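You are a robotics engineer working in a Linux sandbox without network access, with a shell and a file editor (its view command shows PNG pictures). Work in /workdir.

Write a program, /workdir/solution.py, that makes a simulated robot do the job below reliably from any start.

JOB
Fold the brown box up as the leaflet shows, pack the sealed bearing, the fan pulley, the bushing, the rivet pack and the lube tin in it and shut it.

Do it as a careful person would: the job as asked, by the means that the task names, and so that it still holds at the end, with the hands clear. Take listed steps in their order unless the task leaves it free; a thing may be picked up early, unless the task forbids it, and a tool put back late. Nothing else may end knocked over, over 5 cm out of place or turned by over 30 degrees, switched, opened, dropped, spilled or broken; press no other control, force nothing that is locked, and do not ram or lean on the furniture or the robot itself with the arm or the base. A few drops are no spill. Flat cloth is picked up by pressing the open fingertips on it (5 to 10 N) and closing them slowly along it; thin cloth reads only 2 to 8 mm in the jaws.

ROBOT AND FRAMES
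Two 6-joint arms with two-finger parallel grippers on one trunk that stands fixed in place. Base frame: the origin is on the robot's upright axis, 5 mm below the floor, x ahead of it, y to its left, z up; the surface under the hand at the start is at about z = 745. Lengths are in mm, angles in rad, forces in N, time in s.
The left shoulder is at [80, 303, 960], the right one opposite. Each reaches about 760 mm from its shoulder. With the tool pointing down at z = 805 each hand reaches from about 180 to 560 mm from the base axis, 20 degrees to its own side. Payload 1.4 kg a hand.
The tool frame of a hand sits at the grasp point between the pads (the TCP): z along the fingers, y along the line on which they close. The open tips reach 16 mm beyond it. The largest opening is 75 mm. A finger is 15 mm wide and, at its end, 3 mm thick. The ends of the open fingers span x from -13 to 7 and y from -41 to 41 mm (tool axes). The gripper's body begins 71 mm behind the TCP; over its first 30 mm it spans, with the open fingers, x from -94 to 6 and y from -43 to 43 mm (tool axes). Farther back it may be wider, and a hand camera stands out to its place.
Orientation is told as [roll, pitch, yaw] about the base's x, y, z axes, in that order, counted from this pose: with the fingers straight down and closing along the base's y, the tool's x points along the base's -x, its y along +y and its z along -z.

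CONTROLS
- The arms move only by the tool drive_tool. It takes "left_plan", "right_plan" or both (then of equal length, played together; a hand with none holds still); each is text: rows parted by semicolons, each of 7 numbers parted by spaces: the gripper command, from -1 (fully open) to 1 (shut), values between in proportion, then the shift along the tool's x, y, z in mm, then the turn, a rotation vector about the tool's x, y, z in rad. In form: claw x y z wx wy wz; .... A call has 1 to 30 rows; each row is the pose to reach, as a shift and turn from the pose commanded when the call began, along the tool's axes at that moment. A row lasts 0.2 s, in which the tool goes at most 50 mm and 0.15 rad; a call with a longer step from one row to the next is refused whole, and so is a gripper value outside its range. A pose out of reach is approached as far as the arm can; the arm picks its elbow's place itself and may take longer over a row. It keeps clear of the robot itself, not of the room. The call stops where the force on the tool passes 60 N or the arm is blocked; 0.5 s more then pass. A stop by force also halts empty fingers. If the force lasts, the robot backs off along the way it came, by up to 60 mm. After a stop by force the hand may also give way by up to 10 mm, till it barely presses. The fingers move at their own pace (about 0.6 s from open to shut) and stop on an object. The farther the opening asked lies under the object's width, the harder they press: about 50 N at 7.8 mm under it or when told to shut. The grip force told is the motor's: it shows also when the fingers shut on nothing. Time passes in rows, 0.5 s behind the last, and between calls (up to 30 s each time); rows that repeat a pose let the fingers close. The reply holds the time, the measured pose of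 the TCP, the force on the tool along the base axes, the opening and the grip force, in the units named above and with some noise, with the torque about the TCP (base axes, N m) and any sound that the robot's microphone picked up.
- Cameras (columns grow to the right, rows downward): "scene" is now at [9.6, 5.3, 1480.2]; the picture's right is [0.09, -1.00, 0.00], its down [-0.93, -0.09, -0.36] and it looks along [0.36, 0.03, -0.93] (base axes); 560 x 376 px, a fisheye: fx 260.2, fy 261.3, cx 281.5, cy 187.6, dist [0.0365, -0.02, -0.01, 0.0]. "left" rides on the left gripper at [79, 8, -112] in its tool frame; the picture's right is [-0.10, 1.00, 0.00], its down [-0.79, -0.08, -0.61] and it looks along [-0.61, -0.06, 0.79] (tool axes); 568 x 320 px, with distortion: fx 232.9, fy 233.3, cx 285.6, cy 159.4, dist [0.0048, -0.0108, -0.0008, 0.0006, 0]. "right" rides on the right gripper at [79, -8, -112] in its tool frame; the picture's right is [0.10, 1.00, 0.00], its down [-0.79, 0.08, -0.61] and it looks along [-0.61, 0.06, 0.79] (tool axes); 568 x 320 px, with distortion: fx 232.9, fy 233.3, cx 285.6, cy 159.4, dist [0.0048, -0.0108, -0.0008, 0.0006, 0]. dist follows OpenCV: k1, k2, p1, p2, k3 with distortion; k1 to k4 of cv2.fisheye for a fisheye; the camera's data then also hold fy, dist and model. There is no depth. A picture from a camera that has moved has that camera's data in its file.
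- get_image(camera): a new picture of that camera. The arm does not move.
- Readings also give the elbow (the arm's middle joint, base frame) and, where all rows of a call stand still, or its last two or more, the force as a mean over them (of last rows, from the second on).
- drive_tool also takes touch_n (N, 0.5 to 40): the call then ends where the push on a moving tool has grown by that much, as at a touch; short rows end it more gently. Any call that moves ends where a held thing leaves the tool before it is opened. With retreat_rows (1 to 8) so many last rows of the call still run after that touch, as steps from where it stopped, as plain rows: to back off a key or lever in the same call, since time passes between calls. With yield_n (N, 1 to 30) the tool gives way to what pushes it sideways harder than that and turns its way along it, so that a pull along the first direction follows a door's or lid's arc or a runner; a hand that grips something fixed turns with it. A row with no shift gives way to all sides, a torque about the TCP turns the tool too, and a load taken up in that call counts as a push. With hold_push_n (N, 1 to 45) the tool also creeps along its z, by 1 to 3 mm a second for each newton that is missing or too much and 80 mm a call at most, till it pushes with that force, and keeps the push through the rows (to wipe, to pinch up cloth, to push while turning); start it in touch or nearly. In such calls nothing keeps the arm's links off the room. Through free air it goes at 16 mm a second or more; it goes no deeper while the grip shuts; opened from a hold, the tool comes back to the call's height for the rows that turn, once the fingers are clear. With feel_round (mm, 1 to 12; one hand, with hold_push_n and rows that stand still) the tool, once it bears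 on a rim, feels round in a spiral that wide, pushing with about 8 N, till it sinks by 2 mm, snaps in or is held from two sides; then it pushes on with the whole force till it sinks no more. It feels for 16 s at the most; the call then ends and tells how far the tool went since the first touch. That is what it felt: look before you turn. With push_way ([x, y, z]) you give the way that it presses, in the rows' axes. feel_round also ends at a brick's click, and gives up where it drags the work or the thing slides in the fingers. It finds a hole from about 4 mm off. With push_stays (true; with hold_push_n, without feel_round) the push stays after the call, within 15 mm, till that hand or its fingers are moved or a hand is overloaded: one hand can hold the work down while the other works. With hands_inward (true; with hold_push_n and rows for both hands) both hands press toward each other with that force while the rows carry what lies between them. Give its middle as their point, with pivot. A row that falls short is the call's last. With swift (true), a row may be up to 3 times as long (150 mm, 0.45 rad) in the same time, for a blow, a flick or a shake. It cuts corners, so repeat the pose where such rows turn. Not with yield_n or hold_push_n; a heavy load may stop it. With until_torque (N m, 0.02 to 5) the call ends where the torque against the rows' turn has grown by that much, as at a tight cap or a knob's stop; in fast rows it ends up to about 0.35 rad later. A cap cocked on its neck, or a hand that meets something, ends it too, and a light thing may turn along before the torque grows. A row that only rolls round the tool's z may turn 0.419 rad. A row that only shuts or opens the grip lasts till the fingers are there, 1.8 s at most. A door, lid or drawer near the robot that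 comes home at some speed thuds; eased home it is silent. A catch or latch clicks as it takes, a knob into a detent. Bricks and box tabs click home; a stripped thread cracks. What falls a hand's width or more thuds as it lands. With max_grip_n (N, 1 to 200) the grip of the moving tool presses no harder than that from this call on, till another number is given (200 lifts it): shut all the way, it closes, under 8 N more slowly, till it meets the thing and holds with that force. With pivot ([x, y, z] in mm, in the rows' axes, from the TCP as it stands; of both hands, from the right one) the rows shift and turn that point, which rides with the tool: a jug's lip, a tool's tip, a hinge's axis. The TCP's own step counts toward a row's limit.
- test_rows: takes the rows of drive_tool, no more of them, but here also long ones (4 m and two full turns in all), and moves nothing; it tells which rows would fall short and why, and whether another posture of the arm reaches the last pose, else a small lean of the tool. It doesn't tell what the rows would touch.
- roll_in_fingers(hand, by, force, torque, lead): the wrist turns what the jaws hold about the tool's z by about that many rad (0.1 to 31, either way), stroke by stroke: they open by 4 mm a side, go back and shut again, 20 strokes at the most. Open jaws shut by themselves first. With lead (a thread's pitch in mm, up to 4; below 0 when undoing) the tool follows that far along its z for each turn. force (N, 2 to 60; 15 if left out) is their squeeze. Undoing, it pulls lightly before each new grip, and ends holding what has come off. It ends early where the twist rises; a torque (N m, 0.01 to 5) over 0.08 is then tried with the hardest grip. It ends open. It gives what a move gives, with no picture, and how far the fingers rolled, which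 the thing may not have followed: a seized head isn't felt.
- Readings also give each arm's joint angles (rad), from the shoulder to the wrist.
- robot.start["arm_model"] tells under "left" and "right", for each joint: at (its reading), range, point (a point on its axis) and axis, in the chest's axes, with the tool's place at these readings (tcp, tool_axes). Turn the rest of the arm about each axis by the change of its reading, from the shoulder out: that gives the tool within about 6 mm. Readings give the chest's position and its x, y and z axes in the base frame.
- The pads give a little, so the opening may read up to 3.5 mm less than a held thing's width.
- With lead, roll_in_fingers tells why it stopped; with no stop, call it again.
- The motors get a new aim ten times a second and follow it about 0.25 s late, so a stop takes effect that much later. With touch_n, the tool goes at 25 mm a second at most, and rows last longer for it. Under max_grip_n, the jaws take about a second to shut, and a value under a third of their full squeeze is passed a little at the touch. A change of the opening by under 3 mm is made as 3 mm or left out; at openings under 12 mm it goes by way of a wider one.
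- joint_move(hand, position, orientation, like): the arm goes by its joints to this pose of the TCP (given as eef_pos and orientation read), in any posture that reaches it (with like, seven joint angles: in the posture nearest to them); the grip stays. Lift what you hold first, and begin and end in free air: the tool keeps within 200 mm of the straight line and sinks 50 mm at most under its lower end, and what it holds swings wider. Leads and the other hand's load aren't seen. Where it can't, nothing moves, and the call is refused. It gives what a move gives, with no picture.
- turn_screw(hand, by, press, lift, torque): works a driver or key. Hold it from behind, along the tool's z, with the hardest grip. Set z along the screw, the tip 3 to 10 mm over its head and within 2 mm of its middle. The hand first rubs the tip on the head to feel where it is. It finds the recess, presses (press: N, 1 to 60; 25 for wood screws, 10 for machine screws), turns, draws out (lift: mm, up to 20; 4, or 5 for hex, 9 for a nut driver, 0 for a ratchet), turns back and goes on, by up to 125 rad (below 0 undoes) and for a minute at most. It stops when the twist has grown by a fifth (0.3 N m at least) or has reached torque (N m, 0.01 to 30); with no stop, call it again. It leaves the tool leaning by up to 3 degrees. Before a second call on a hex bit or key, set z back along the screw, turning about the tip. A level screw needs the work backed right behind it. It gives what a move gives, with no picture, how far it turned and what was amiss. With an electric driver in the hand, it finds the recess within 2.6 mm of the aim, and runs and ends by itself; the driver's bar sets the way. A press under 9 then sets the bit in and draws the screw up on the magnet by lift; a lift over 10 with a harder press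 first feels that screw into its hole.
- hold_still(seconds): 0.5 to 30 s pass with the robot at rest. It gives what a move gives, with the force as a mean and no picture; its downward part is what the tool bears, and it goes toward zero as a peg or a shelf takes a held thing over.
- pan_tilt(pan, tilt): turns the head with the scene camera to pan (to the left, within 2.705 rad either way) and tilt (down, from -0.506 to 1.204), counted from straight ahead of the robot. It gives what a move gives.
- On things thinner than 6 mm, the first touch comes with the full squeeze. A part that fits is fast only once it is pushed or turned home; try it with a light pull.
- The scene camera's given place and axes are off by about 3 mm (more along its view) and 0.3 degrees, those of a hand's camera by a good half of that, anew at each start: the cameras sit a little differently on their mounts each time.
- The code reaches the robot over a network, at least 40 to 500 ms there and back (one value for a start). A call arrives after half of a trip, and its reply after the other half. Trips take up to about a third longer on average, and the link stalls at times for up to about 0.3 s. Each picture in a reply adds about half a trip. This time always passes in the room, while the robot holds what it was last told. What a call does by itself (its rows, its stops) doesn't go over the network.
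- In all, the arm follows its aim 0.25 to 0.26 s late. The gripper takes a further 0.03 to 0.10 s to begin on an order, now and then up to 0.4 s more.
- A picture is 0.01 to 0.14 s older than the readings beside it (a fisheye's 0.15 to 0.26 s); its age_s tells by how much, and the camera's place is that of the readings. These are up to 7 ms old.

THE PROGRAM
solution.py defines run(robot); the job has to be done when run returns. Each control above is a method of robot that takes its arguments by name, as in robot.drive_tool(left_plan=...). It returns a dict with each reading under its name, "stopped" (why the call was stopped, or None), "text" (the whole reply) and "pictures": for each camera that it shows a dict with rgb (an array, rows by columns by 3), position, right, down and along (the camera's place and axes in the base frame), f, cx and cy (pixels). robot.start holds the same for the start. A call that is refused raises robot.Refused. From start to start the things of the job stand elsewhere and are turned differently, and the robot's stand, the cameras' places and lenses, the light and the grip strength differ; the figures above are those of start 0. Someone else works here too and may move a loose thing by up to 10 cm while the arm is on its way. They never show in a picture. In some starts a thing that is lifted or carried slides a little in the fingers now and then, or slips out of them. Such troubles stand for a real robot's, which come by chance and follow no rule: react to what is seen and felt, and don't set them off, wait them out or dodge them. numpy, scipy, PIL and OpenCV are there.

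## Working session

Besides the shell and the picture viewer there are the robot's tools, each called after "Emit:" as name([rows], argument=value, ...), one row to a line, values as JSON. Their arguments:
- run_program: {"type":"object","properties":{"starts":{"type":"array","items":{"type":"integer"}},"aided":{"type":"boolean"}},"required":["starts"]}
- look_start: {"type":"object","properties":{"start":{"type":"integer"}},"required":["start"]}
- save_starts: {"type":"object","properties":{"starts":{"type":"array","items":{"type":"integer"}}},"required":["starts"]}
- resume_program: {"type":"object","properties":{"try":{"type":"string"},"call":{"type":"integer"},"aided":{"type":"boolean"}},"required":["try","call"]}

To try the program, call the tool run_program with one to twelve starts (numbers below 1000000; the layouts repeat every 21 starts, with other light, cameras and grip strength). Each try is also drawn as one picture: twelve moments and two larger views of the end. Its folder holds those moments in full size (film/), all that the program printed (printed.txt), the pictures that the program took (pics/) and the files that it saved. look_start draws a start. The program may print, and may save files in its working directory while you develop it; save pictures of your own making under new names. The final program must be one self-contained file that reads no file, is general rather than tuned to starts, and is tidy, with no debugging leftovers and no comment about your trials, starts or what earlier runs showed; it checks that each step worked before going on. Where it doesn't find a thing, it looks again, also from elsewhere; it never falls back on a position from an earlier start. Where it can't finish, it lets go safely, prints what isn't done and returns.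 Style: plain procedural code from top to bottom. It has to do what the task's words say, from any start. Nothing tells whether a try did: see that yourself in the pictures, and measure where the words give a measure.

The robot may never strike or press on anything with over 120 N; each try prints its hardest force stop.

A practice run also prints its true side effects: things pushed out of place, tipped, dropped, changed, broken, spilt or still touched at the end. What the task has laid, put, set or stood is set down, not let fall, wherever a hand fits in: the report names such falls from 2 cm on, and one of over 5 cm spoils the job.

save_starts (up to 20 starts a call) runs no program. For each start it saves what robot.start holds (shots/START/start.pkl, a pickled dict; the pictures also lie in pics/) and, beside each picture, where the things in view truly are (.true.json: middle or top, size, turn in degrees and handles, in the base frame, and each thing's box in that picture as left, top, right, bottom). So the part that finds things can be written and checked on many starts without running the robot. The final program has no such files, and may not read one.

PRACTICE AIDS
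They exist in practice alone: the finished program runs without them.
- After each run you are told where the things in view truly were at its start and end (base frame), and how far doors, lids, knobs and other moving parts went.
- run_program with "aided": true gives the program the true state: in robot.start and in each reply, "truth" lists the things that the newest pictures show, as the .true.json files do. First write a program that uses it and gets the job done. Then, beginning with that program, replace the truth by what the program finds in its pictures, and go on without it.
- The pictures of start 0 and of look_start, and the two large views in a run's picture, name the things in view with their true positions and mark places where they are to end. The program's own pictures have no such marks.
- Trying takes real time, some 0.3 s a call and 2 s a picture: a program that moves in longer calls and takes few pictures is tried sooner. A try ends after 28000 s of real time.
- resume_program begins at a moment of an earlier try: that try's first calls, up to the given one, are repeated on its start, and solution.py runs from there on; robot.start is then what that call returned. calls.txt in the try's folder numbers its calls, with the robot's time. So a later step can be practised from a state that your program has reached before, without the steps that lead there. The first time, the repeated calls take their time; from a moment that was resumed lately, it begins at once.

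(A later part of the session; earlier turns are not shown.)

```bash
cd /workdir && cat src/a_base.py src/b_arm.py src/c_box.py src/e_move.py
```

```text
"""Fold the spares box, pack the five parts into it and shut it.

Lengths are in mm, forces in N, angles in rad. The box frame has its origin in the middle of the
floor panel, y toward the lid and z up. Most geometry functions also take stacks of their arguments.
"""
import re
from itertools import product
from types import SimpleNamespace

import cv2
import numpy as np
from scipy.spatial.transform import Rotation

EX, EY, EZ = np.eye(3)
TOOL_DOWN = np.diag([-1.0, 1.0, -1.0])
DEG = np.pi / 180

world = SimpleNamespace()


class Failed(Exception):
    """A step could not be completed."""


# ---------------------------------------------------------------- geometry

def vec(*values):
    return np.array(values, float)


def norm(v):
    return np.sqrt(dot(v, v))


def dot(a, b):
    return (a * b).sum(-1)


def unit(v):
    return v / np.maximum(norm(v), 1e-9)[..., None]


def cross(a, b):
    return a[..., [1, 2, 0]] * b[..., [2, 0, 1]] - a[..., [2, 0, 1]] * b[..., [1, 2, 0]]


def apply(R, v):
    return (R @ v[..., None])[..., 0]


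def inverse(R):
    return np.swapaxes(R, -1, -2)


def blend(a, b, angle):
    """The direction that lies at this angle from a toward b."""
    return np.cos(angle)[..., None] * a + np.sin(angle)[..., None] * b


def rot(vector):
    angle = norm(vector)[..., None, None]
    K = cross(np.eye(3), unit(vector)[..., None, :])
    return np.eye(3) + np.sin(angle) * K + (1 - np.cos(angle)) * (K @ K)


def turn(axis, angle):
    return rot(axis * np.asarray(angle)[..., None])


def rotvec(R):
    return Rotation.from_matrix(R).as_rotvec()


def wrap(angle):
    return (angle + np.pi) % (2 * np.pi) - np.pi


# ---------------------------------------------------------------- arm model

JOINTS = [0, 1, 3, 4, 5, 6]
SHOULDER = vec(60, 300, 0)                              # the left one, from the chest
SHOULDER_OUT, UPPER_ARM, FOREARM, FOREARM_BEND, WRIST = 20, 264, 252.2, 0.2402, 74
WRIST_TO_TCP = vec(44, 0, 166.3)
LINK_MASS = vec(0.1, 1.4, 1.0, 0.45, 0.35, 0.9)
STIFFNESS = vec(80, 80, 80, 10, 10, 10)                 # N m per rad of command lead
FRICTION = vec(7, 5, 9, 13, 17, 12) * 1e-3              # lead that sets an unloaded joint moving
LOAD_FRICTION = vec(2, 2.4, 2.2, 12, 12, 12) * 1e-3     # more lead per N m of load
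LASH_TORQUE = vec(0.3, 0.3, 0.3, 0.1, 0.1, 0.1)
NO_FORCE = np.zeros(6)                                  # a force, and the tool point it acts at

# An arm's calibration: joint zeros, flex, backlash, shoulder shift and tilt, camera mount.
ZERO, FLEX, LASH, SHIFT, TILT, MOUNT = (slice(0, 6), slice(6, 12), slice(12, 18), slice(18, 21),
                                        slice(21, 24), slice(24, 30))
CAL_MEAN = np.r_[np.zeros(6), -1e-3 * vec(1, 1, 1, 5, 5, 5), np.full(6, -1e-3), np.zeros(12)]
CAL_SPREAD = np.r_[vec(20, 20, 20, 45, 45, 45) * 1e-3, vec(0.5, 0.5, 0.6, 3, 3, 3) * 1e-3,
                   np.full(6, 1e-3), 12, 10, 8, 0.015, 0.015, 1e-4, 1.8, 1.8, 2.0, np.full(3, 0.004)]


def make_arm(start, hand, first_index):
    side = 1 if hand == "left" else -1
    arm = SimpleNamespace(
        hand=hand, side=side, cal=slice(first_index, first_index + len(CAL_MEAN)),
        shoulder=np.array(start["chest position"]) + SHOULDER * [1, side, 1],
        limits=np.array(start["arm_model"][hand]["range"])[JOINTS],
        extra=np.zeros((2, 6)), gap=75.0, way=np.zeros(6), load=None)
    arm.limits[1, 0] = -0.58                            # farther back, the upper arm meets the trunk
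    read_arm(arm, start)
    arm.command = arm.q.copy()
    return arm


def chain(arm, q):
    """Nominal tool position and axes, joint points and joint axes."""
    q1, q2, q3, q4, q5, q6 = np.moveaxis(q, -1, 0)
    out, across = blend(EX, EY, -arm.side * q1), blend(EY, -EX, -arm.side * q1)
    shoulder = arm.shoulder + SHOULDER_OUT * out
    elbow = shoulder + UPPER_ARM * blend(EZ, out, q2)
    wrist = elbow + FOREARM * blend(EZ, out, q2 + q3 - FOREARM_BEND)
    ahead = blend(EZ, out, q2 + q3 + q4)
    under = cross(across, ahead)
    hand = wrist + WRIST * ahead
    z = blend(ahead, across, arm.side * (q5 - np.pi / 2))
    x = blend(under, cross(z, under), -arm.side * q6)
    R = np.stack([x, cross(z, x), z], -1)
    points = np.stack([arm.shoulder + 0 * out, shoulder, elbow, wrist, hand - 58 * under, hand], -2)
    axes = np.stack([0 * out - arm.side * EZ, across, across, across, -arm.side * under,
                     -arm.side * z], -2)
    return hand + R @ WRIST_TO_TCP, R, points, axes


def solve_joints(arm, p, R):
    """Nominal inverse kinematics; a pose beyond the reach gives an elbow bent the wrong way."""
    hand = p - R @ WRIST_TO_TCP - arm.shoulder
    heading = np.arctan2(hand[..., 1], hand[..., 0])
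    out, across = blend(EX, EY, heading), blend(EY, -EX, heading)
    x, z = R[..., 0], R[..., 2]
    slope = np.pi - np.arctan2(dot(z, out), -z[..., 2])
    ahead = blend(EZ, out, slope)
    under = cross(across, ahead)
    wrist = hand - WRIST * ahead - SHOULDER_OUT * out
    cosine = (dot(wrist, wrist) - UPPER_ARM ** 2 - FOREARM ** 2) / (2 * UPPER_ARM * FOREARM)
    bend = np.arccos(np.clip(cosine, -1, 1)) - np.maximum(cosine - 1, 0)
    q2 = np.arctan2(dot(wrist, out), wrist[..., 2]) \
        - np.arctan2(FOREARM * np.sin(bend), UPPER_ARM + FOREARM * np.cos(bend))
    q3 = bend + FOREARM_BEND
    return np.stack([-arm.side * heading, q2, q3, slope - q2 - q3,
                     np.pi / 2 + arm.side * np.arcsin(np.clip(dot(z, across), -1, 1)),
                     -arm.side * np.arctan2(dot(x, cross(z, under)), dot(x, under))], -1)


def joint_loads(arm, q, force=NO_FORCE):
    """Motor torques that bear the arm's weight, and those that exert a force at the fingertips."""
    p, R, points, axes = chain(arm, q)
    centres = (points[..., [1, 1, 2, 5, 5, 5], :] + points[..., [1, 2, 3, 5, 5, 5], :]) / 2
    centres[..., 5, :] += R @ vec(12, 0, 45)
    outer = np.triu(np.ones((6, 6))) * LINK_MASS
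    weight = 9.81e-3 * cross(axes, outer @ centres - outer.sum(1)[:, None] * points)[..., 2]
    contact = (p + apply(R, force[..., 3:]))[..., None, :]
    return weight, 1e-3 * dot(cross(axes, contact - points), force[..., None, :3])


def strain(arm, q, push):
    """How near a push comes to the command lead at which the robot takes the arm for blocked."""
    lead = push / STIFFNESS
    return np.maximum(np.abs(lead).max(-1) / 0.29, norm(chain(arm, q + lead)[0] - chain(arm, q)[0]) / 160)


def joint_error(cal, torque):
    """True minus read joint angles."""
    return cal[..., ZERO] + cal[..., FLEX] * torque + cal[..., LASH] * np.tanh(torque / LASH_TORQUE)


def true_chain(arm, q, cal=None):
    """Tool position, tool axes and joint points in the room, for true joint angles."""
    cal = world.x[arm.cal] if cal is None else cal
    p, R, points, _ = chain(arm, q)
    tilt, origin = rot(cal[..., TILT]), arm.shoulder + cal[..., SHIFT]
    return (apply(tilt, p - arm.shoulder) + origin, tilt @ R,
            (points - arm.shoulder) @ inverse(tilt) + origin[..., None, :])


def true_joints_for(arm, p, R):
    cal = world.x[arm.cal]
    back = rot(-cal[TILT])
    return solve_joints(arm, apply(back, p - cal[SHIFT] - arm.shoulder) + arm.shoulder, back @ R)


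def motor_torque(arm):
    return joint_loads(arm, arm.q)[0] + STIFFNESS * (arm.command - arm.q)


def true_joints(arm):
    return arm.q + joint_error(world.x[arm.cal], motor_torque(arm))


def tool_pose(arm):
    return true_chain(arm, true_joints(arm))[:2]


def tool_point(arm, point):
    p, R = tool_pose(arm)
    return p + R @ point


def read_arm(arm, reply):
    arm.read_p = np.array(reply[arm.hand + "_eef_pos"])
    arm.read_R = Rotation.from_euler("xyz", reply[arm.hand + "_orientation"]).as_matrix() @ TOOL_DOWN
    arm.q = solve_joints(arm, arm.read_p, arm.read_R)
    arm.read_gap = reply[arm.hand + "_finger_gap"]
    arm.read_grip = reply[arm.hand + "_grip_force"]
    arm.read_force, arm.read_torque = (vec(*reply[arm.hand + key]) for key in ("_contact_force", "_wrist_torque"))


# ---------------------------------------------------------------- box model

CARD = 3.0


def panel(name, parent, hinge, outward, outline):
    outline = np.c_[outline, np.zeros(len(outline))]
    if cross(outline, np.roll(outline, -1, 0))[:, 2].sum() < 0:
        outline = outline[::-1]
    hinge = vec(*hinge, 0)
    return SimpleNamespace(name=name, parent=parent, hinge=hinge, outward=outward, outline=outline,
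                           axis=cross(outward, EZ), width=((outline - hinge) @ outward).max())


def blank_panels():
    """The panels of the flat blank, each after the one that it hangs on."""
    def whole(*half):
        return list(half) + [(-x, y) for x, y in half[::-1]]

    panels = [
        panel("floor", None, (0, 0), EY, whole((101.5, -91.5), (101.5, 91.5))),
        panel("front wall", "floor", (0, -91.5), -EY, whole((103, -91.5), (103, -139.5))),
        panel("wall top", "front wall", (0, -139.5), -EY, whole((99.5, -139.5), (99.5, -146.4))),
        panel("inner wall", "wall top", (0, -146.4), -EY, whole((99.5, -146.4), (98, -192.7))),
        panel("back wall", "floor", (0, 91.5), EY, whole((101, 91.5), (101, 139.6))),
        panel("lid", "back wall", (0, 139.6), EY, whole((96.5, 139.6), (96.5, 312.6))),
        panel("flap", "lid", (0, 312.6), EY, whole((90.5, 312.6), (79, 352.5)))]
    for side, sign in (("left", -1), ("right", 1)):
        for name, parent, hinge, outward, outline in (
                ("side", "floor", (101.5, 0), EX,
                 [(101.5, -88.2), (149.6, -88.2), (149.6, 88.2), (101.5, 88.2)]),
                ("front ear", side + " side", (127, -88.2), -EY,
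                 [(105.5, -88.2), (105.5, -146), (139, -146), (148.7, -127), (148.7, -88.2)]),
                ("back ear", side + " side", (126, 88.2), EY,
                 [(104.5, 88.2), (104.5, 144), (138, 144), (147.3, 125), (147.3, 88.2)]),
                ("wing", "lid", (96.5, 240), EX,
                 [(96.5, 145), (108, 151), (121, 163), (135.5, 190), (135.5, 292), (96.5, 307)])):
            panels.append(panel(side + " " + name, parent, vec(*hinge) * [sign, 1],
                                outward * [sign, 1, 1], np.array(outline) * [sign, 1]))
    for index, item in enumerate(panels):
        item.index = index
    return {item.name: item for item in panels}


PANELS = blank_panels()
WALLS = ["left side", "right side", "front wall"]
FRONT = ["front wall", "wall top", "inner wall"]
FRONT_EARS = ["left front ear", "right front ear"]
LID = ["back wall", "lid", "flap", "left wing", "right wing"]

# The estimated state: both arms' calibration, the head camera's error, and the box's pose,
# its size against the drawing and its crease angles.
HEAD, BOX, SIZE, CREASES = slice(60, 66), slice(66, 70), 70, slice(71, 71 + len(PANELS))
POSE = [66, 67, 69]             # the box's x, y and yaw


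def crease(name):
    """Where a panel's angle is kept in the state."""
    return CREASES.start + PANELS[name].index


def box_pose(x=None):
    x = world.x if x is None else x
    return x[..., BOX][..., :3], turn(EZ, x[..., BOX][..., 3])


def box_point(*point):
    origin, R = box_pose()
    return origin + world.x[SIZE] * R @ vec(*point)


def panel_frames(x):
    """For each panel, the shift and turn that take it from the flat blank to its place."""
    frames = {"floor": box_pose(x)}
    for item in list(PANELS.values())[1:]:
        shift, R = frames[item.parent]
        turned = R @ turn(item.axis, x[..., crease(item.name)])
        frames[item.name] = shift + x[..., SIZE, None] * ((R - turned) @ item.hinge), turned
    return frames


def hinge_frame(name, x=None):
    """A crease's middle and axis, the direction of its panel when flat, and the parent's normal."""
    item = PANELS[name]
    shift, R = panel_frames(world.x if x is None else x)[item.parent]
    return shift + world.x[SIZE] * R @ item.hinge, R @ item.axis, R @ item.outward, R[:, 2]


def with_angles(angles):
    x = world.x.copy()
    for name, angle in angles.items():
        x[crease(name)] = angle
    return x


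def move_box(pose):
    """Note that the box has come to this pose with what it holds."""
    origin, change = box_pose()[0].copy(), pose - world.x[POSE]
    for part in (world.parts[name] for name in world.packed):
        part.centre = origin + change * [1, 1, 0] + turn(EZ, change[2]) @ (part.centre - origin)
        part.yaw += change[2]
    world.x[POSE] = pose


def angle_of(*names):
    return sum(world.x[crease(name)] for name in names)


def expect(name, angle, doubt=7 * DEG):
    """Take a crease to be near this angle till the next look."""
    world.x[crease(name)], world.doubts[name] = angle, doubt


# ---------------------------------------------------------------- motion

REST_JOINTS = vec(-0.15, -0.45, 2.25, 1.25, np.pi / 2, 0)


def call(name, **arguments):
    reply = getattr(world.robot, name)(**arguments)
    if "left_eef_pos" in reply:
        for arm in world.arms:
            read_arm(arm, reply)
    world.clicks += str(reply.get("heard")).count("click")
    world.last = reply  # DEV
    note_truth(reply)  # DEV
    [log("HEARD", line) for line in reply["text"].split("\n") if re.search("sound|hear|click|thud", line)]  # DEV
    return reply


def friction_lead(arm, load, way):
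    """How far the command has to run ahead for each joint to move the given way."""
    learnt = np.where(way > 0, arm.extra[0], arm.extra[1])
    return way * (FRICTION + LOAD_FRICTION * np.abs(load)) + learnt


def plan_commands(arm, joints, gaps, forces):
    """Joint commands that allow for friction, sag and the force to be exerted."""
    weight, push = joint_loads(arm, joints, forces)
    push = push / np.maximum(strain(arm, joints, push), 1)[:, None]
    at, way, run, ways = true_joints(arm), arm.way, np.zeros(6), []
    for q, rising in zip(joints, np.diff(norm(push), prepend=np.inf) > 0.5):
        moving = np.abs(q - at) > 0.0015
        run = np.where(moving, np.where(np.sign(q - at) == way, run, 0) + np.abs(q - at), run)
        way = np.where(moving, np.sign(q - at), 0 if rising else way)
        at = np.where(moving, q, at)
        ways.append(way)
    lead = friction_lead(arm, weight + push, np.array(ways)) + push / STIFFNESS
    read = joints - joint_error(world.x[arm.cal], weight + STIFFNESS * lead)
    low = np.maximum(arm.limits[:, 0] + 0.01, [-3, -3, FOREARM_BEND + 0.1, -3, 0, -3])
    commands = np.c_[np.clip(read + lead, low, arm.limits[:, 1] - 0.01), gaps]
    return SimpleNamespace(commands=commands, way=way, run=run, read=read[-1])


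def send_rows(arms, commands, **options):
    """Play joint commands (rows by arms by 7) in one call; returns how many of them were played."""
    plans = {}
    for k, arm in enumerate(arms):
        (p0, R0), (p, R) = chain(arm, arm.command)[:2], chain(arm, commands[:, k, :6])[:2]
        rows = np.c_[np.clip(1 - commands[:, k, 6] / 37.5, -1, 1), (p - p0) @ R0, rotvec(R0.T @ R)]
        plans[arm.hand + "_plan"] = ";".join(" ".join("%.5f" % v for v in row) for row in rows)
    reply = call("drive_tool", **plans, **options)
    why = reply["stopped"] or " ".join(reply[key] for key in reply if "out of reach" in key)
    row = re.search(r"row (\d+)", why)
    played = min(int(row[1]), len(commands)) if row else len(commands)
    for k, arm in enumerate(arms):
        arm.command, arm.gap = commands[played - 1, k, :6], commands[played - 1, k, 6]
        arm.in_step &= not why
    why and log("CUT", why)  # DEV
    if reply["stopped"] or re.search(r"short by \d\d", why):
        recover(arms, reply["stopped"])
    return played if reply["stopped"] else len(commands)


def wait(seconds):
    stopped = call("hold_still", seconds=seconds)["stopped"]
    if stopped:
        recover(world.arms, stopped)


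def recover(arms, stopped):
    """Take up the commands again after a call fell short. A stop resets both arms; only a lost touch is harmless."""
    call("hold_still", seconds=1)
    for arm in world.arms if stopped else arms:
        recover_command(arm)
    if stopped and ("left the tool" not in stopped or any(arm.load for arm in arms)):
        raise Failed("a move was cut short: " + stopped)


def recover_command(arm):
    """After a stop, work out the pose that the robot now aims at from the force that it reads."""
    p, _, points, axes = chain(arm, arm.q)
    torque = 1e-3 * cross(axes, p - points) @ arm.read_force + axes @ arm.read_torque
    arm.command, arm.in_step = arm.q - torque / STIFFNESS, False
    arm.aim = here(arm)


def send_commands(arms, commands, **options):
    """Play joint commands, with as many rows between them and in as many calls as it takes."""
    while len(commands):
        knots = np.concatenate([[[np.r_[arm.command, arm.gap] for arm in arms]], commands])
        size = np.abs(np.diff(knots[..., :6], axis=0)).max((1, 2)) / 0.2
        for k, arm in enumerate(arms):
            p, R = chain(arm, knots[:, k, :6])[:2]
            size = np.maximum.reduce([size, norm(np.diff(p, axis=0)) / 47,
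                                      norm(rotvec(inverse(R[:-1]) @ R[1:])) / 0.142])
        rows = np.concatenate([np.linspace(a, b, int(s) + 2)[1:] for a, b, s in zip(knots, knots[1:], size)])
        commands = rows[send_rows(arms, rows[:30], **options):]


def play_joints(tracks, hold=0, free=False, **options):
    """Follow (arm, joints, gaps, forces) tracks together. Free moves also teach the joint friction."""
    arms = [track[0] for track in tracks]
    plans = [plan_commands(*track) for track in tracks]
    rows = np.arange(max(len(plan.commands) for plan in plans) + hold)
    send_commands(arms, np.stack([plan.commands.take(rows, 0, mode="clip") for plan in plans], 1), **options)
    for arm, plan in zip(arms, plans):
        arm.way = plan.way
        if free and arm.in_step:
            change = 0.4 * np.clip(plan.read - arm.q, -0.02, 0.02) * (plan.run > 0.03)
            arm.extra = arm.extra + [change * (plan.way > 0), change * (plan.way < 0)]


def track(arm, path):
    p, R, gaps, forces = (values[0] for values in stack([path]))
    joints = true_joints_for(arm, p, R)
    if joint_margin(arm, joints).min() < -0.2:
        raise Failed("a pose is out of the %s arm's reach" % arm.hand)
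    return arm, joints, gaps, forces


def play(arm, path, **options):
    """Follow a path of (position, axes, gap, force) points, one every 0.2 s."""
    play_joints([track(arm, path)], **options)
    arm.aim = path[-1]


def place(point, R, tool, gap, force=np.zeros(3)):
    """The path point that has this point of the tool at that point of the room."""
    return point - R @ tool, R, gap, np.r_[force, tool]


def between(start, end, count):
    turning = rotvec(end[1] @ start[1].T)
    shares = np.arange(1, count + 1) / count
    gaps = start[2] + (end[2] - start[2]) * shares
    gaps *= (gaps > 12) | (end[2] > 0)                  # the jaws skip small orders, so they are shut in one step
    return [(start[0] + (end[0] - start[0]) * t, rot(turning * t) @ start[1], gap, start[3] + (end[3] - start[3]) * t)
            for t, gap in zip(shares, gaps)]


def through(start, points, step):
    """A path from a start (left out) through the points, in steps of about this length."""
    path = [start]
    for end in points:
        last = path[-1]
        size = max(norm(end[0] - last[0]), 80 * norm(rotvec(end[1] @ last[1].T))) / step
        path += between(last, end, int(max(size, norm(end[3][:3] - last[3][:3]) / 9)) + 1)
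    return path[1:]


def here(arm):
    return (*tool_pose(arm), arm.gap, NO_FORCE)


def lag(arm, point):
    """How far the tool's working spot is from where a path point has it."""
    return point[0] + point[1] @ point[3][3:] - tool_point(arm, point[3][3:])


def shifted(point, shift, gap=None):
    return point[0] + shift, point[1], point[2] if gap is None else gap, np.r_[0, 0, 0, point[3][3:]]


def move(arm, *points, step=15.0, **options):
    play(arm, through(arm.aim, points, step), **options)


def grip(arm, gap, force):
    """Work the fingers alone; returns the opening that they come to."""
    rows = np.array([[np.r_[arm.command, gap]]] * 5)
    rows[0, 0, 5] -= 0.008 * (arm.way[5] or 1)          # a row that moves does not wait for the jaws
    send_rows([arm], rows, max_grip_n=force)
    arm.aim = (*arm.aim[:2], gap, arm.aim[3])
    return arm.read_gap


def joint_line(knots, step):
    return np.concatenate([np.linspace(a, b, int(np.abs(b - a).max() / step) + 2)[1:]
                           for a, b in zip(knots, knots[1:])])


def find_route(arm, start, goal, gap, blocks):
    """Joint-space corners of a clear route; near its ends it may pass as close as they lie."""
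    ends = np.array([start, goal])
    room, tips = clearance(arm, ends, gap, blocks), true_chain(arm, ends)[0]

    def clear(a, b):
        q = joint_line([a, b], 0.04)
        away = norm(true_chain(arm, q)[0][:, None] - tips)
        wanted = np.minimum((np.minimum(room, 12) - 4 + 0.2 * away).min(1), 25)
        return (clearance(arm, q, gap, blocks) > wanted).all()

    if clear(start, goal):
        return [start, goal]
    lifts = [np.zeros(6), vec(0, -0.2, 0.05, 0.1, 0, 0), vec(0, -0.45, 0.15, 0.15, 0, 0)]
    firsts, lasts = ([q for q in (np.clip(end + lift, *(arm.limits + [0.15, -0.15]).T) for lift in lifts)
                      if clear(end, q)] for end in ends)
    random = np.random.default_rng(0)
    for spread in (0, 0.2, 0.4, 0.7):
        vias = start + (goal - start) * random.uniform(0.2, 0.8, (60, 1)) \
            + spread * (random.normal(size=(60, 6)) - [0, 1.2, 0, 0, 0, 0])
        vias = vias[(joint_margin(arm, vias) > 0.1) & (clearance(arm, vias, gap, blocks) > 30)]
        middles = [[q] for q in sorted(vias, key=lambda q: norm(q - ends).sum())[:12]] if spread else [[]]
        for middle, first, last in product(middles, firsts, lasts):
            knots = [first] + middle + [last]
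            if all(clear(a, b) for a, b in zip(knots, knots[1:])):
                return [start] + knots + [goal]
    raise Failed("the %s arm has no clear route" % arm.hand)


def travel_joints(arm, goal, gap=None):
    gap = arm.gap if gap is None else gap
    route = find_route(arm, true_joints(arm), goal, max(gap, arm.read_gap), everything_but(arm))
    joints = joint_line(route, 0.01)
    p, R = true_chain(arm, joints)[:2]
    steps = np.maximum.reduce([norm(np.diff(p, axis=0)) / 40, np.abs(np.diff(joints, axis=0)).max(1) / 0.16,
                               norm(np.diff(R, axis=0).reshape(-1, 9)) / 0.17])
    rows = np.r_[np.nonzero(np.diff(np.floor(np.r_[0, np.cumsum(steps)] + 0.5)))[0], -1]
    play_joints([(arm, joints[rows], np.full(len(rows), gap), NO_FORCE)], hold=1, free=True)
    arm.aim = (p[-1], R[-1], gap, NO_FORCE)


def travel(arm, point):
    """Go to a point in free air by a clear route."""
    travel_joints(arm, true_joints_for(arm, *point[:2]), point[2])
    if not arm.in_step:
        take_control(arm)
        move(arm, shifted(point, 0), hold=1)


def at_rest(arm):
    return np.abs(true_joints(arm) - REST_JOINTS).max() < 0.15


def rest(arm):
    if not at_rest(arm):
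        travel_joints(arm, REST_JOINTS)
    if not arm.in_step:
        take_control(arm)


def take_control(arm):
    """Make the robot's own idea of the commanded pose known, by commanding the present one."""
    p, R = arm.read_p + 5 * EZ, arm.read_R
    call("joint_move", hand=arm.hand, position=p.tolist(), like=np.insert(arm.q, 2, 0).tolist(),
         orientation=Rotation.from_matrix(R @ TOOL_DOWN).as_euler("xyz").tolist())
    arm.command, arm.in_step = solve_joints(arm, p, R), True
    arm.aim = here(arm)
```

```bash
cd /workdir && cat src/g_look.py src/i_work.py; cat mont.py; cat runs/121_start214/printed.txt; ls runs/121_start214 runs/121_start214/film; ls runs/121_start214/pics | wc -l
```

```text
# ---------------------------------------------------------------- looking

CLOSE_VIEW = 480                # the distance up to which a hand camera tells the parts apart


def hand_axes(closing, pitch=0.0, down=-EZ):
    """Tool axes with the jaws along a direction and the body leaning toward the camera's side."""
    z = blend(down, -cross(closing, down), pitch)
    return np.stack([cross(closing, z), closing + 0 * z, z], -1)


def everything_but(arm, *parts):
    return fixed_blocks() + card_blocks() + part_blocks(*parts) + [table_block()] + arm_blocks(other(arm))


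def viewpoints(arm, targets, low, high, room, reach=np.inf):
    """Postures in free air near some points, with the share of these that the hand camera sees."""
    random = np.random.default_rng(1)
    count = 1500
    p = random.choice(targets, count) + random.uniform([-90, -90, low], [90, 90, high], (count, 3))
    R = rot(random.uniform(-0.6, 0.6, (count, 3)) * [1, 1, 0]) \
        @ hand_axes(blend(EY, -EX, random.uniform(-2.2, 2.2, count)), np.full(count, 0.25))
    q = true_joints_for(arm, p, R)
    good = np.nonzero(joint_margin(arm, q) > 0.15)[0]
    good = good[clearance(arm, q[good], 75.0, everything_but(arm)) > room]
    local = ((targets - p[good, None]) @ R[good] - arm.camera[0]) @ arm.camera[1]
    seen = (sample(arm.blind, lens(arm.optics, local), 1) == 0) & (local[..., 2] > 0.5 * norm(local))
    return q[good], (seen & (norm(local) < reach)).mean(1)


def calibrate(arm, count=8):
    """Find an arm's errors from views of the flat blank in postures as unlike as can be."""
    rim = (np.abs(EDGE_POINTS[:, 0]) > 130) | (np.abs(EDGE_POINTS[:, 1] - 80) > 270)
    targets = card_points(world.x, EDGE_POINTS[rim][::4], EDGE_PANEL[rim][::4])
    views, visited = [], []
    while len(views) < count:
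        if len(visited) > 2 * count:
            raise Failed("the %s camera does not show the blank" % arm.hand)
        q, seen = viewpoints(arm, targets, 50, 170, 35 if len(views) > 1 else 75)
        if not len(q):
            break
        novelty = np.min([norm((q - before) * [2, 2, 1.5, 1, 1, 0.6]) for before in visited] or [1], 0)
        visited.append(q[np.argmax(novelty * np.minimum(seen, 0.4 if len(views) > 1 else 1))])
        travel_joints(arm, visited[-1], 75.0)
        view = take_view(arm)
        if fit_view(view):
            views.append(view)
    rest(arm)
    return views


def calibrate_arms():
    before = world.spread.copy()
    scene = take_view()
    fit_view(scene)
    taken = [calibrate(arm) for arm in world.arms]
    world.spread = before
    fit_view(scene)
    for views in filter(None, taken):
        fit_fingertips(views)
        log("cal", [round(fit_view(view), 2) for view in views])  # DEV


# ---------------------------------------------------------------- following the box

def slab_points():
    """Points round both faces of each panel: place, step to the next point, panel number."""
    found = []
    for item, face in product(PANELS.values(), (-1.2, 1.2)):
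        for a, b in zip(item.outline, np.roll(item.outline, -1, 0)):
            count = int(norm(b - a) / 16) + 1
            found += [np.r_[a + k / count * (b - a) + face * EZ, (b - a) / count, item.index] for k in range(count)]
    found = np.array(found)
    return found[:, :3], found[:, 3:6], found[:, 6].astype(int)


SLAB_POINTS, SLAB_STEPS, SLAB_PANEL = slab_points()


def add_evidence(view):
    """Give a view its votes for and against card, and its brightness gradient."""
    held = [block(tool_point(arm, PAD), arm.load.size / 2) for arm in world.arms if arm.load]
    usable = view.hidden + covered(view, part_blocks() + held) == 0
    votes, light = card_votes(view.warmth), cv2.GaussianBlur(np.log(view.colour.sum(-1) + 40), (0, 0), 0.7)
    view.zoom, view.pose = 1 if view.arm else 2, camera_pose(view, world.x)
    view.votes = cv2.resize(np.where(view.over_table, votes, np.minimum(votes, 0)) * usable, None,
                            fx=view.zoom, fy=view.zoom)
    view.gradient = np.dstack(np.gradient(light)[::-1]) * usable[..., None]
    return view


def silhouette(view, points):
    """The pixels of a view's votes that the card covers."""
    local = (points - view.pose[0]) @ view.pose[1]
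    ahead = local[:, 2] > 0.1 * norm(local)
    pixels = np.int32(16 * (view.zoom * (lens(view.picture, local[ahead]) + 0.5) - 0.5))
    mask = np.zeros(view.votes.shape, np.uint8)
    for corners in filter(len, np.split(pixels, np.nonzero(np.diff(SLAB_PANEL[ahead]))[0] + 1)):
        cv2.fillConvexPoly(mask, cv2.convexHull(corners), 1, shift=4)
    return mask


def support(views, states, names=()):
    """How well the views bear out each state, by the card's silhouette and by these panels' free edges."""
    points, scores = card_points(states, SLAB_POINTS, SLAB_PANEL), np.zeros(len(states))
    for view, k in product(views, range(len(states))):
        mask = silhouette(view, points[k])
        scores[k] += cv2.mean(view.votes, mask)[0] * cv2.countNonZero(mask)
    for item in (PANELS[name] for name in names):
        free = (SLAB_PANEL == item.index) & ((SLAB_POINTS + SLAB_STEPS / 2 - item.hinge) @ item.outward > 1)
        ends = card_points(states, (SLAB_POINTS + SLAB_STEPS)[free], SLAB_PANEL[free])
        for view in views:
            a, b = project(view, points[:, free], view.pose), project(view, ends, view.pose)
            slope = dot(sample(view.gradient, np.linspace(a, b, 5)[1:]), unit(b - a)[..., ::-1] * [1, -1])
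            strength = np.minimum(np.abs(slope) / 0.08, 1).mean(0) - 0.15 * (slope != 0).mean(0)
            scores += 2 * dot(strength, np.minimum(norm(b - a), 30))
    return scores


def fit_box(views):
    """Find the box's place and its doubtful angles; returns how well its outline then fits."""
    doubts, expected = world.doubts, world.x.copy()
    for name in ("front wall", "inner wall", "back wall"):
        if 5 * DEG < angle_of(name) < 75 * DEG:
            doubts.setdefault(name, 4 * DEG)                # these go on sinking under their load
    creases, spreads = [crease(name) for name in doubts], vec(*doubts.values())
    steps = np.eye(len(world.x))[POSE + creases] \
        * np.r_[1, 1, 0.4 * DEG, np.full(len(creases), DEG)][:, None]

    def improve(changes):
        states = world.x + np.vstack([0 * world.x, changes])
        surprise = np.log1p(((states - expected)[:, creases] / spreads) ** 2).sum(1)
        best = np.argmax(support(views, states, doubts) - 50 * surprise - 3 * norm((states - expected)[:, BOX]))
        world.x = states[best]
        return best > 0

    def descend(moves, sizes):
        for size in sizes:
            while improve(size * np.vstack([moves, -moves])):
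                pass

    loose = any(at_rest(arm) for arm in world.arms)         # else one hand keeps the box in its place
    descend(steps[:3], (12, 4, 1.5) * loose)
    for step, (name, spread) in zip(steps[3:], doubts.items()):
        changes = np.arange(-12 * spread, 12 * spread, 2.5 * DEG)
        changes = changes[np.abs(angle_of(name) + changes - 55 * DEG) < 65 * DEG] / DEG
        outward = hinge_frame(name)[2][:2] @ steps[:2]      # a shift of the box can pass for a change of the angle
        shares = (0, 0.15, 0.3, 0.45, 0.6) if loose and spread > 10 * DEG else [0]
        improve(np.vstack([np.outer(changes, step + share * outward) for share in shares]))
    descend(np.vstack([steps, np.diff(steps[3:], axis=0)]), (4, 1.5, 0.6))
    found, world.x[POSE] = world.x[POSE], expected[POSE]
    move_box(found)
    world.doubts, agreeing, count = {}, 0, 1
    for view in views:
        mask = silhouette(view, card_points(world.x, SLAB_POINTS, SLAB_PANEL))
        votes = (view.votes * (2.0 * mask - 1))[cv2.morphologyEx(mask, cv2.MORPH_GRADIENT, np.ones((13, 13))) > 0]
        agreeing, count = agreeing + votes.sum(), count + np.abs(votes).sum()
    return agreeing / count


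def doubt_all():
    fixed = FRONT + FRONT_EARS + WALLS[:2] if world.locked else []
    world.doubts = {name: 7 * DEG for name in list(PANELS)[1:] if name not in fixed}


def look(arm=None):
    """Bring the box's state up to date, with the head and one hand or with all three cameras."""
    views = [add_evidence(take_view(camera)) for camera in [None] + ([arm] if arm else world.arms)]
    quality = fit_box(views)
    if quality < 0.7:
        log("POOR %.2f" % quality)  # DEV
        doubt_all()
        quality = fit_box(views)
    compare(quality)  # DEV
    if quality < 0.5:
        raise Failed("the box does not look as it should")
    return views


def loose_parts():
    return [name for name in PARTS if name not in world.packed]


def view_past(arm, swings):
    """The head's view with a resting arm swung aside by the first of these angles that there is room for."""
    postures = REST_JOINTS + np.outer(swings, np.eye(6)[0])
    for q in postures[clearance(arm, postures, 75.0, everything_but(arm)) > 30][:1]:
        travel_joints(arm, q)
    view = take_view()
    rest(arm)
    return view


def view_of(arm, spots):
    """A hand's view of as many of these spots on its side as it can take in."""
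    near = spots[norm(spots - arm.shoulder) < np.minimum(norm(spots - other(arm).shoulder) + 50, 780)]
    q, seen = viewpoints(arm, near, 130, 260, 40, CLOSE_VIEW) if len(near) else ([], [])
    if len(q):
        travel_joints(arm, q[seen.argmax()], 75.0)
    view = take_view(arm)
    rest(arm)
    return view


def search_parts():
    """Look for the missing parts with the head, then with the hands where it does not see the table."""
    missing, matches = [name for name in PARTS if name not in world.parts], []
    spots = level_grid(vec(450, 0, table_height()), vec(360, 800), 40).reshape(-1, 3)
    spots = unseen = spots[(off_table(spots) < 1) & (distance(spots, card_blocks()) > 10)]
    for count, arm in enumerate([None] + 6 * world.arms if missing else []):
        view = view_of(arm, unseen) if count > 2 else view_past(arm, (-1.2, -0.8, -0.4)) if arm else take_view()
        matches += scan_table(view, missing)
        if len(best_set(matches)) == len(missing):
            break
        unseen = unseen[(sample(view.hidden + covered(view, card_blocks()), project(view, unseen), 1) > 0)
                        | (norm(unseen - view.position) > (CLOSE_VIEW if view.arm else np.inf))]
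        unseen = spots if count == 4 else unseen
    note_parts(best_set(matches))
    if len(world.parts) < len(PARTS):
        raise Failed("not found: " + ", ".join(name for name in PARTS if name not in world.parts))


def survey():
    """Find the blank, the table, the leaflet, the arms' errors and the parts."""
    for arm in world.arms:
        take_control(arm)
    for arm in world.arms:
        rest(arm)
    for pan in (-0.1, 0.5, -0.7):
        call("pan_tilt", pan=pan, tilt=1.08)
        views = [view_past(arm, [0.9]) for arm in world.arms]
        if find_blank(*room_map(views)):
            break
    else:
        raise Failed("not found: the flat box")
    find_furniture(*room_map(views))
    lid_side = np.sign(np.cos(world.x[POSE][2]))
    world.front_arm = world.arms[int(lid_side > 0)]
    world.work_pose = vec(435, -120 * lid_side, (90 - 93 * lid_side) * DEG)
    calibrate_arms()
    find_furniture(*room_map(views))
    search_parts()


# ---------------------------------------------------------------- placing the box and the hands

HOLD_GAP = 60.0
GOOD_RATING = 2.6
PITCHES = np.arange(-20, 41, 10) * DEG


def holding(spots, press):
    """The task of pressing both fingertips on flat card, at one of these places in the box frame."""
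    def keys(x, y, heading, pitch):
        point = place(box_point(x, y, CARD / 2), hand_axes(blend(EX, EY, heading), pitch),
                      fingertip(0, pitch), HOLD_GAP, -press * EZ)
        return [shifted(point, 70 * EZ), shifted(point, 0), point]

    options = [(*spot, heading, pitch) for spot, heading, pitch
               in product(spots, np.arange(0, 360, 30) * DEG, vec(-20, 15, 35) * DEG)]
    return options, keys, lambda x, y, *_: spots[x, y]


def swept_blocks(arm, points):
    return [ball for p, R, _, _ in points for ball in arm_blocks(arm, true_joints_for(arm, p, R))]


def plan_hands(task, helping, moving, parts):
    """The best rating, arm and options for a task and for the other hand's task that helps it."""
    best = 0, None, None, None
    for rating, arm, option in ranked(*task, blocks=parts, touched=card_blocks(moving), count=5):
        if not helping:
            return rating, arm, option, None
        if best[0] > rating - 0.1:
            break
        keys = task[1](*option)
        guarded = [ball for p, R, gap, force in keys
                   for ball in guard_blocks(arm, true_joints_for(arm, p, R), gap, force)]
        blocks = parts + card_blocks(flat_panels()) + swept_blocks(arm, keys)
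        for second, _, help_option in ranked(*helping, [other(arm)], blocks, guarded=guarded):
            both = max(min(rating, second) + 0.2 * (rating + second - 6), 0.01)
            if both > best[0]:
                best = both, arm, option, help_option
    return best


def pose_change(start, end):
    return np.concatenate([(end - start)[..., :2], wrap(end - start)[..., 2:]], -1)


def pose_distance(start, end):
    return norm(pose_change(start, end) * [1, 0.7, 170])


def card_on_way(poses, count):
    """Points of the card at so many stages of a slide to each of these poses."""
    stages = world.x[POSE] + np.linspace(0, pose_change(world.x[POSE], poses), count)
    origin, R = box_pose()
    points = (card_points(world.x, SLAB_POINTS[::4], SLAB_PANEL[::4]) - origin) @ R
    return points @ turn(EZ, -stages[..., 2]) + (stages * [1, 1, 0] + origin * EZ)[..., None, :]


def slide_effort():
    """What a slide costs; it is more trouble with a flat or a laden box."""
    return 3 if not upright_walls() else 1 if world.packed else 0.3


def reachable_poses(pull):
    """The present pose and those that the box can be slid to, each with a cost that pulls toward the work pose."""
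    poses = world.work_pose + vec(*product(range(-150, 121, 25), range(-320, 321, 40), np.arange(-50, 51, 10) * DEG))
    points = card_on_way(poses, 4)
    room = distance(points, fixed_blocks()).min(-1)
    overhang = (off_table(points[-1]) * (points[-1, ..., 2] < table_height() + 6)).max(-1)
    steady = np.maximum(off_table(points[-1].mean(-2)), off_table(poses) + 30) < -70
    usable = (room.min(0) > np.minimum(room[0], 20) - 2) & (room[-1] > 20) & steady
    in_way = sum((norm(points[1:, usable] - world.parts[name].centre).min((0, 2)) < 52)
                 * (20 if name in world.unmovable else 0.1) for name in loose_parts())
    efforts = slide_effort() + np.maximum(overhang[usable] - 30, 0) / 150
    poses = np.vstack([world.x[POSE], poses[usable]])
    return poses, pull * pose_distance(poses, world.work_pose) / 200 + np.r_[0, in_way + efforts]


def best_pose(tasks, rating_here, pull):
    """Where the box had best be for one hand's task or for both hands' tasks."""
    poses, costs = reachable_poses(pull)
    shapes = [(*stack([keys(*option) for option in options])[:2], vec(*[cost(*option) for option in options]))
              for options, keys, cost in tasks]

    def in_reach(pose, arm, p, R, option_costs):
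        change, origin = pose_change(poses[0], pose), box_pose()[0]
        turning = turn(EZ, change[2])
        ease = joint_ease(arm, true_joints_for(arm, (p - origin) @ turning.T + origin + change * [1, 1, 0],
                                               turning @ R))
        return ((2 + np.minimum(ease, 1) - option_costs) * (ease > 0)).max()

    hopes, best, best_value, trials = GOOD_RATING - costs, poses[0], -9, 0
    while trials < 30 and hopes.max() > best_value + 0.02:
        k = hopes.argmax()
        reach = vec(*[[in_reach(poses[k], arm, *shape) for arm in world.arms] for shape in shapes])
        bound = np.minimum(reach[0], reach[1:, ::-1].min(0, initial=3)).max()
        if bound > 0 and bound - costs[k] < hopes[k] - 0.01:
            hopes[k] = bound - costs[k]
            continue
        if bound > 0:
            move_box(poses[k])
            rating, trials = min(rating_here(), GOOD_RATING), trials + 1
            move_box(poses[0])
            if rating > 0 and rating - costs[k] > best_value \
                    and (k == 0 or ranked(*slide_task(poses[k]), touched=card_blocks(FRONT))):
                best, best_value = poses[k], rating - costs[k]
            hopes = np.minimum(hopes, max(rating, 1.5) + pose_distance(poses, poses[k]) / 60 - costs)
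        hopes[k] = -np.inf
    return best


def upright_walls():
    return [name for name in WALLS if angle_of(name) > 70 * DEG]


def slide_point(pose, option, share, held=True):
    """The jaws hold a wall, or press on the floor beside it, and have gone this share of the way to a pose."""
    wall, by_wall, lean, *posture = option
    origin, change, angle = box_pose()[0], pose_change(world.x[POSE], pose), angle_of(wall) + lean
    if by_wall:
        p, R, gap, force = crease_point(wall, posture, 0, polar(26, angle), angle - 88 * DEG,
                                        0.0 if held else 26.0 if world.packed else 50.0)
    else:
        p, R, gap, force = crease_point(wall, posture, 0, (-100, CARD / 2), 0.0, 75.0, (0, -12 * held))
    turning = turn(EZ, share * change[2])
    return origin + share * change * [1, 1, 0] + turning @ (p - origin), turning @ R, gap, force


def slide_task(pose):
    def keys(*option):
        return [shifted(slide_point(pose, option, 0, False), 55 * EZ)] \
            + [slide_point(pose, option, share) for share in (0, 0.5, 1)]

    def cost(wall, by_wall, lean, *posture):
        loosens_tabs = world.locked and wall == "front wall"
        return crease_cost(*posture) + (lean + loosens_tabs if by_wall else 1.3)

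    holds = [(wall, 1, 0) for wall in upright_walls()] + [(wall, 0, 0) for wall in WALLS if not world.packed] \
        + [(wall, 1, 24 * DEG) for wall in upright_walls() if max(map(angle_of, FRONT_EARS)) < 30 * DEG]
    return [(*hold, *posture) for hold in holds for posture in crease_options((-60, -30, 0, 30, 60))], keys, cost


def slide_box(pose):
    """Take the box to this x, y and yaw."""
    def at(share, held=True):
        return slide_point(pose, option, share, held)

    arm, option = choose("slide the box", *slide_task(pose),
                         blocks=part_blocks(*world.packed), touched=card_blocks(FRONT))
    travel(arm, shifted(at(0, False), 55 * EZ))
    look(arm)
    move(arm, shifted(at(0, False), 55 * EZ), at(0, False), step=10, free=True)
    move(arm, at(0), hold=8, max_grip_n=25)
    if option[1] and arm.read_gap < 1:
        raise Failed("the fingers missed the " + option[0])
    move(arm, *map(at, np.linspace(0, 1, 7)[1:]), step=10, hold=2, free=bool(option[1]))
    move(arm, at(1, False), hold=3)
    move_box(world.x[POSE] + pose_change(world.x[POSE], pose))
    move(arm, shifted(arm.aim, 40 * EZ), shifted(arm.aim, 70 * EZ, 75.0), step=12)
    leave(arm)


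def place_box(tasks, rating_here, pull=1.0):
    for _ in range(4):
        pose = best_pose(tasks, rating_here, pull)
        if pose_distance(world.x[POSE], pose) < 8:
            break
        log("slide", pose * [1, 1, 1 / DEG])  # DEV
        if make_room([block(point, (0, 0, 0), pad=15) for point in card_on_way(pose, 4)[1:].reshape(-1, 3)]):
            slide_box(pose)


def plan_work(what, task, helping=None, moving=()):
    """The arm and the options for a task and its helping task, with the parts that hinder them put aside."""
    unhindered, arm, option, _ = plan_hands(task, helping, moving, [])
    plan = plan_hands(task, helping, moving, part_blocks())
    if plan[0] < min(unhindered, GOOD_RATING) - 0.2:
        make_room(swept_blocks(arm, task[1](*option)))
        plan = plan_hands(task, helping, moving, part_blocks())
    if not plan[0]:
        raise Failed("the arms have no room to " + what)
    log("plan", what, plan[1].hand[0], np.round(plan[2], 1).tolist(), np.round(plan[3] or [], 1).tolist(), round(plan[0] - 2, 2))  # DEV
    return plan[1:]


def take_places(what, task, helping=None, moving=()):
    """Place the box for a task, put the helping hand in its place and bring the other to its start."""
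    place_box([task, helping] if helping else [task], lambda: plan_hands(task, helping, moving, [])[0])
    arm, option, help_option = plan_work(what, task, helping, moving)
    if helping:
        first, *others = helping[1](*help_option)
        travel(other(arm), first)
        move(other(arm), *others)
    travel(arm, task[1](*option)[0])
    look(arm)
    return arm, option


def work(arm, points, step=6.0, **options):
    """Follow a path while the holding hand leans against its sideways force."""
    path, holder = through(arm.aim, points, step), other(arm)
    p, R, gap, force = holder.aim
    leaning = [(p, R, gap, np.r_[-0.8 * point[3][:2], force[2:]]) for point in path]
    play_joints([track(arm, path), track(holder, leaning)], **options)
    arm.aim, holder.aim = path[-1], leaning[-1]


def bend(arm, points, stride=5):
    """Work along points a few at a time, and adjust their forces by how far the hand lags or leads."""
    effort = 1.0
    efforts = []  # DEV
    for first in range(0, len(points), stride):
        work(arm, [(p, R, gap, force * np.repeat((effort, 1), 3))
                   for p, R, gap, force in points[first:first + stride]], 9)
        q = true_joints(arm)
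        push = joint_loads(arm, q, arm.aim[3])[1]
        behind = push @ (true_joints_for(arm, *arm.aim[:2]) - q) / (push @ (push / STIFFNESS) + 0.02)
        efforts.append("%.1f %s" % (effort * (1 + behind), trs(world.last)))  # DEV
        effort = np.clip(effort * (1 + 0.7 * behind), 0.4, 1.8)
    log(" | ".join(efforts))  # DEV


def leave(arm):
    """Take both hands away from the box."""
    rest(arm)
    holder = other(arm)
    if not at_rest(holder):
        move(holder, shifted(holder.aim, 0), shifted(holder.aim, 70 * EZ), step=20)
        rest(holder)
    take_stock()


import sys,cv2,glob,numpy as np
d=sys.argv[1]
if not d.startswith('runs'): d=sorted(glob.glob(f'runs/{d}*'))[-1]
sel=sys.argv[2:]; fs=sorted(glob.glob(d+'/pics/*.png'),key=lambda f:int(f.split('/')[-1].split('_')[0]))
if sel and ':' in sel[0]:
    a=[int(v) if v else None for v in sel[0].split(':')]
    fs=[f for f in fs if len(sel)<2 or sel[1] in f.split('/')[-1]][slice(*a)]
elif sel: fs=[f for f in fs if str(int(f.split('/')[-1].split('_')[0])) in sel]
ims=[]
for f in fs:
    im=cv2.imread(f)
    im=cv2.resize(im[70:250,120:440],(568,320),interpolation=cv2.INTER_CUBIC) if 'scene' in f else im[::-1,::-1].copy()
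    cv2.putText(im,f.split('/')[-1][:-4],(4,16),0,.5,(0,255,255),1); ims.append(im)
n=3 if len(ims)>4 else 2
while len(ims)%n: ims.append(ims[0]*0)
cv2.imwrite('v/a.png',np.vstack([np.hstack(ims[i:i+n]) for i in range(0,len(ims),n)]))
pack the bushing: the box does not look as it should
pack the lube tin: not found: sealed bearing, bushing
Stopped, not found: sealed bearing, bushing. Not done: packing the parts, shutting the box.
runs/121_start214:
calls.txt
film
film.png
pics
printed.txt
solution.py

runs/121_start214/film:
00_0s.png
01_764s.png
02_1031s.png
03_1344s.png
04_1585s.png
05_1731s.png
06_1805s.png
07_1960s.png
08_2109s.png
09_2162s.png
10_2233s.png
11_2305s.png
606
```

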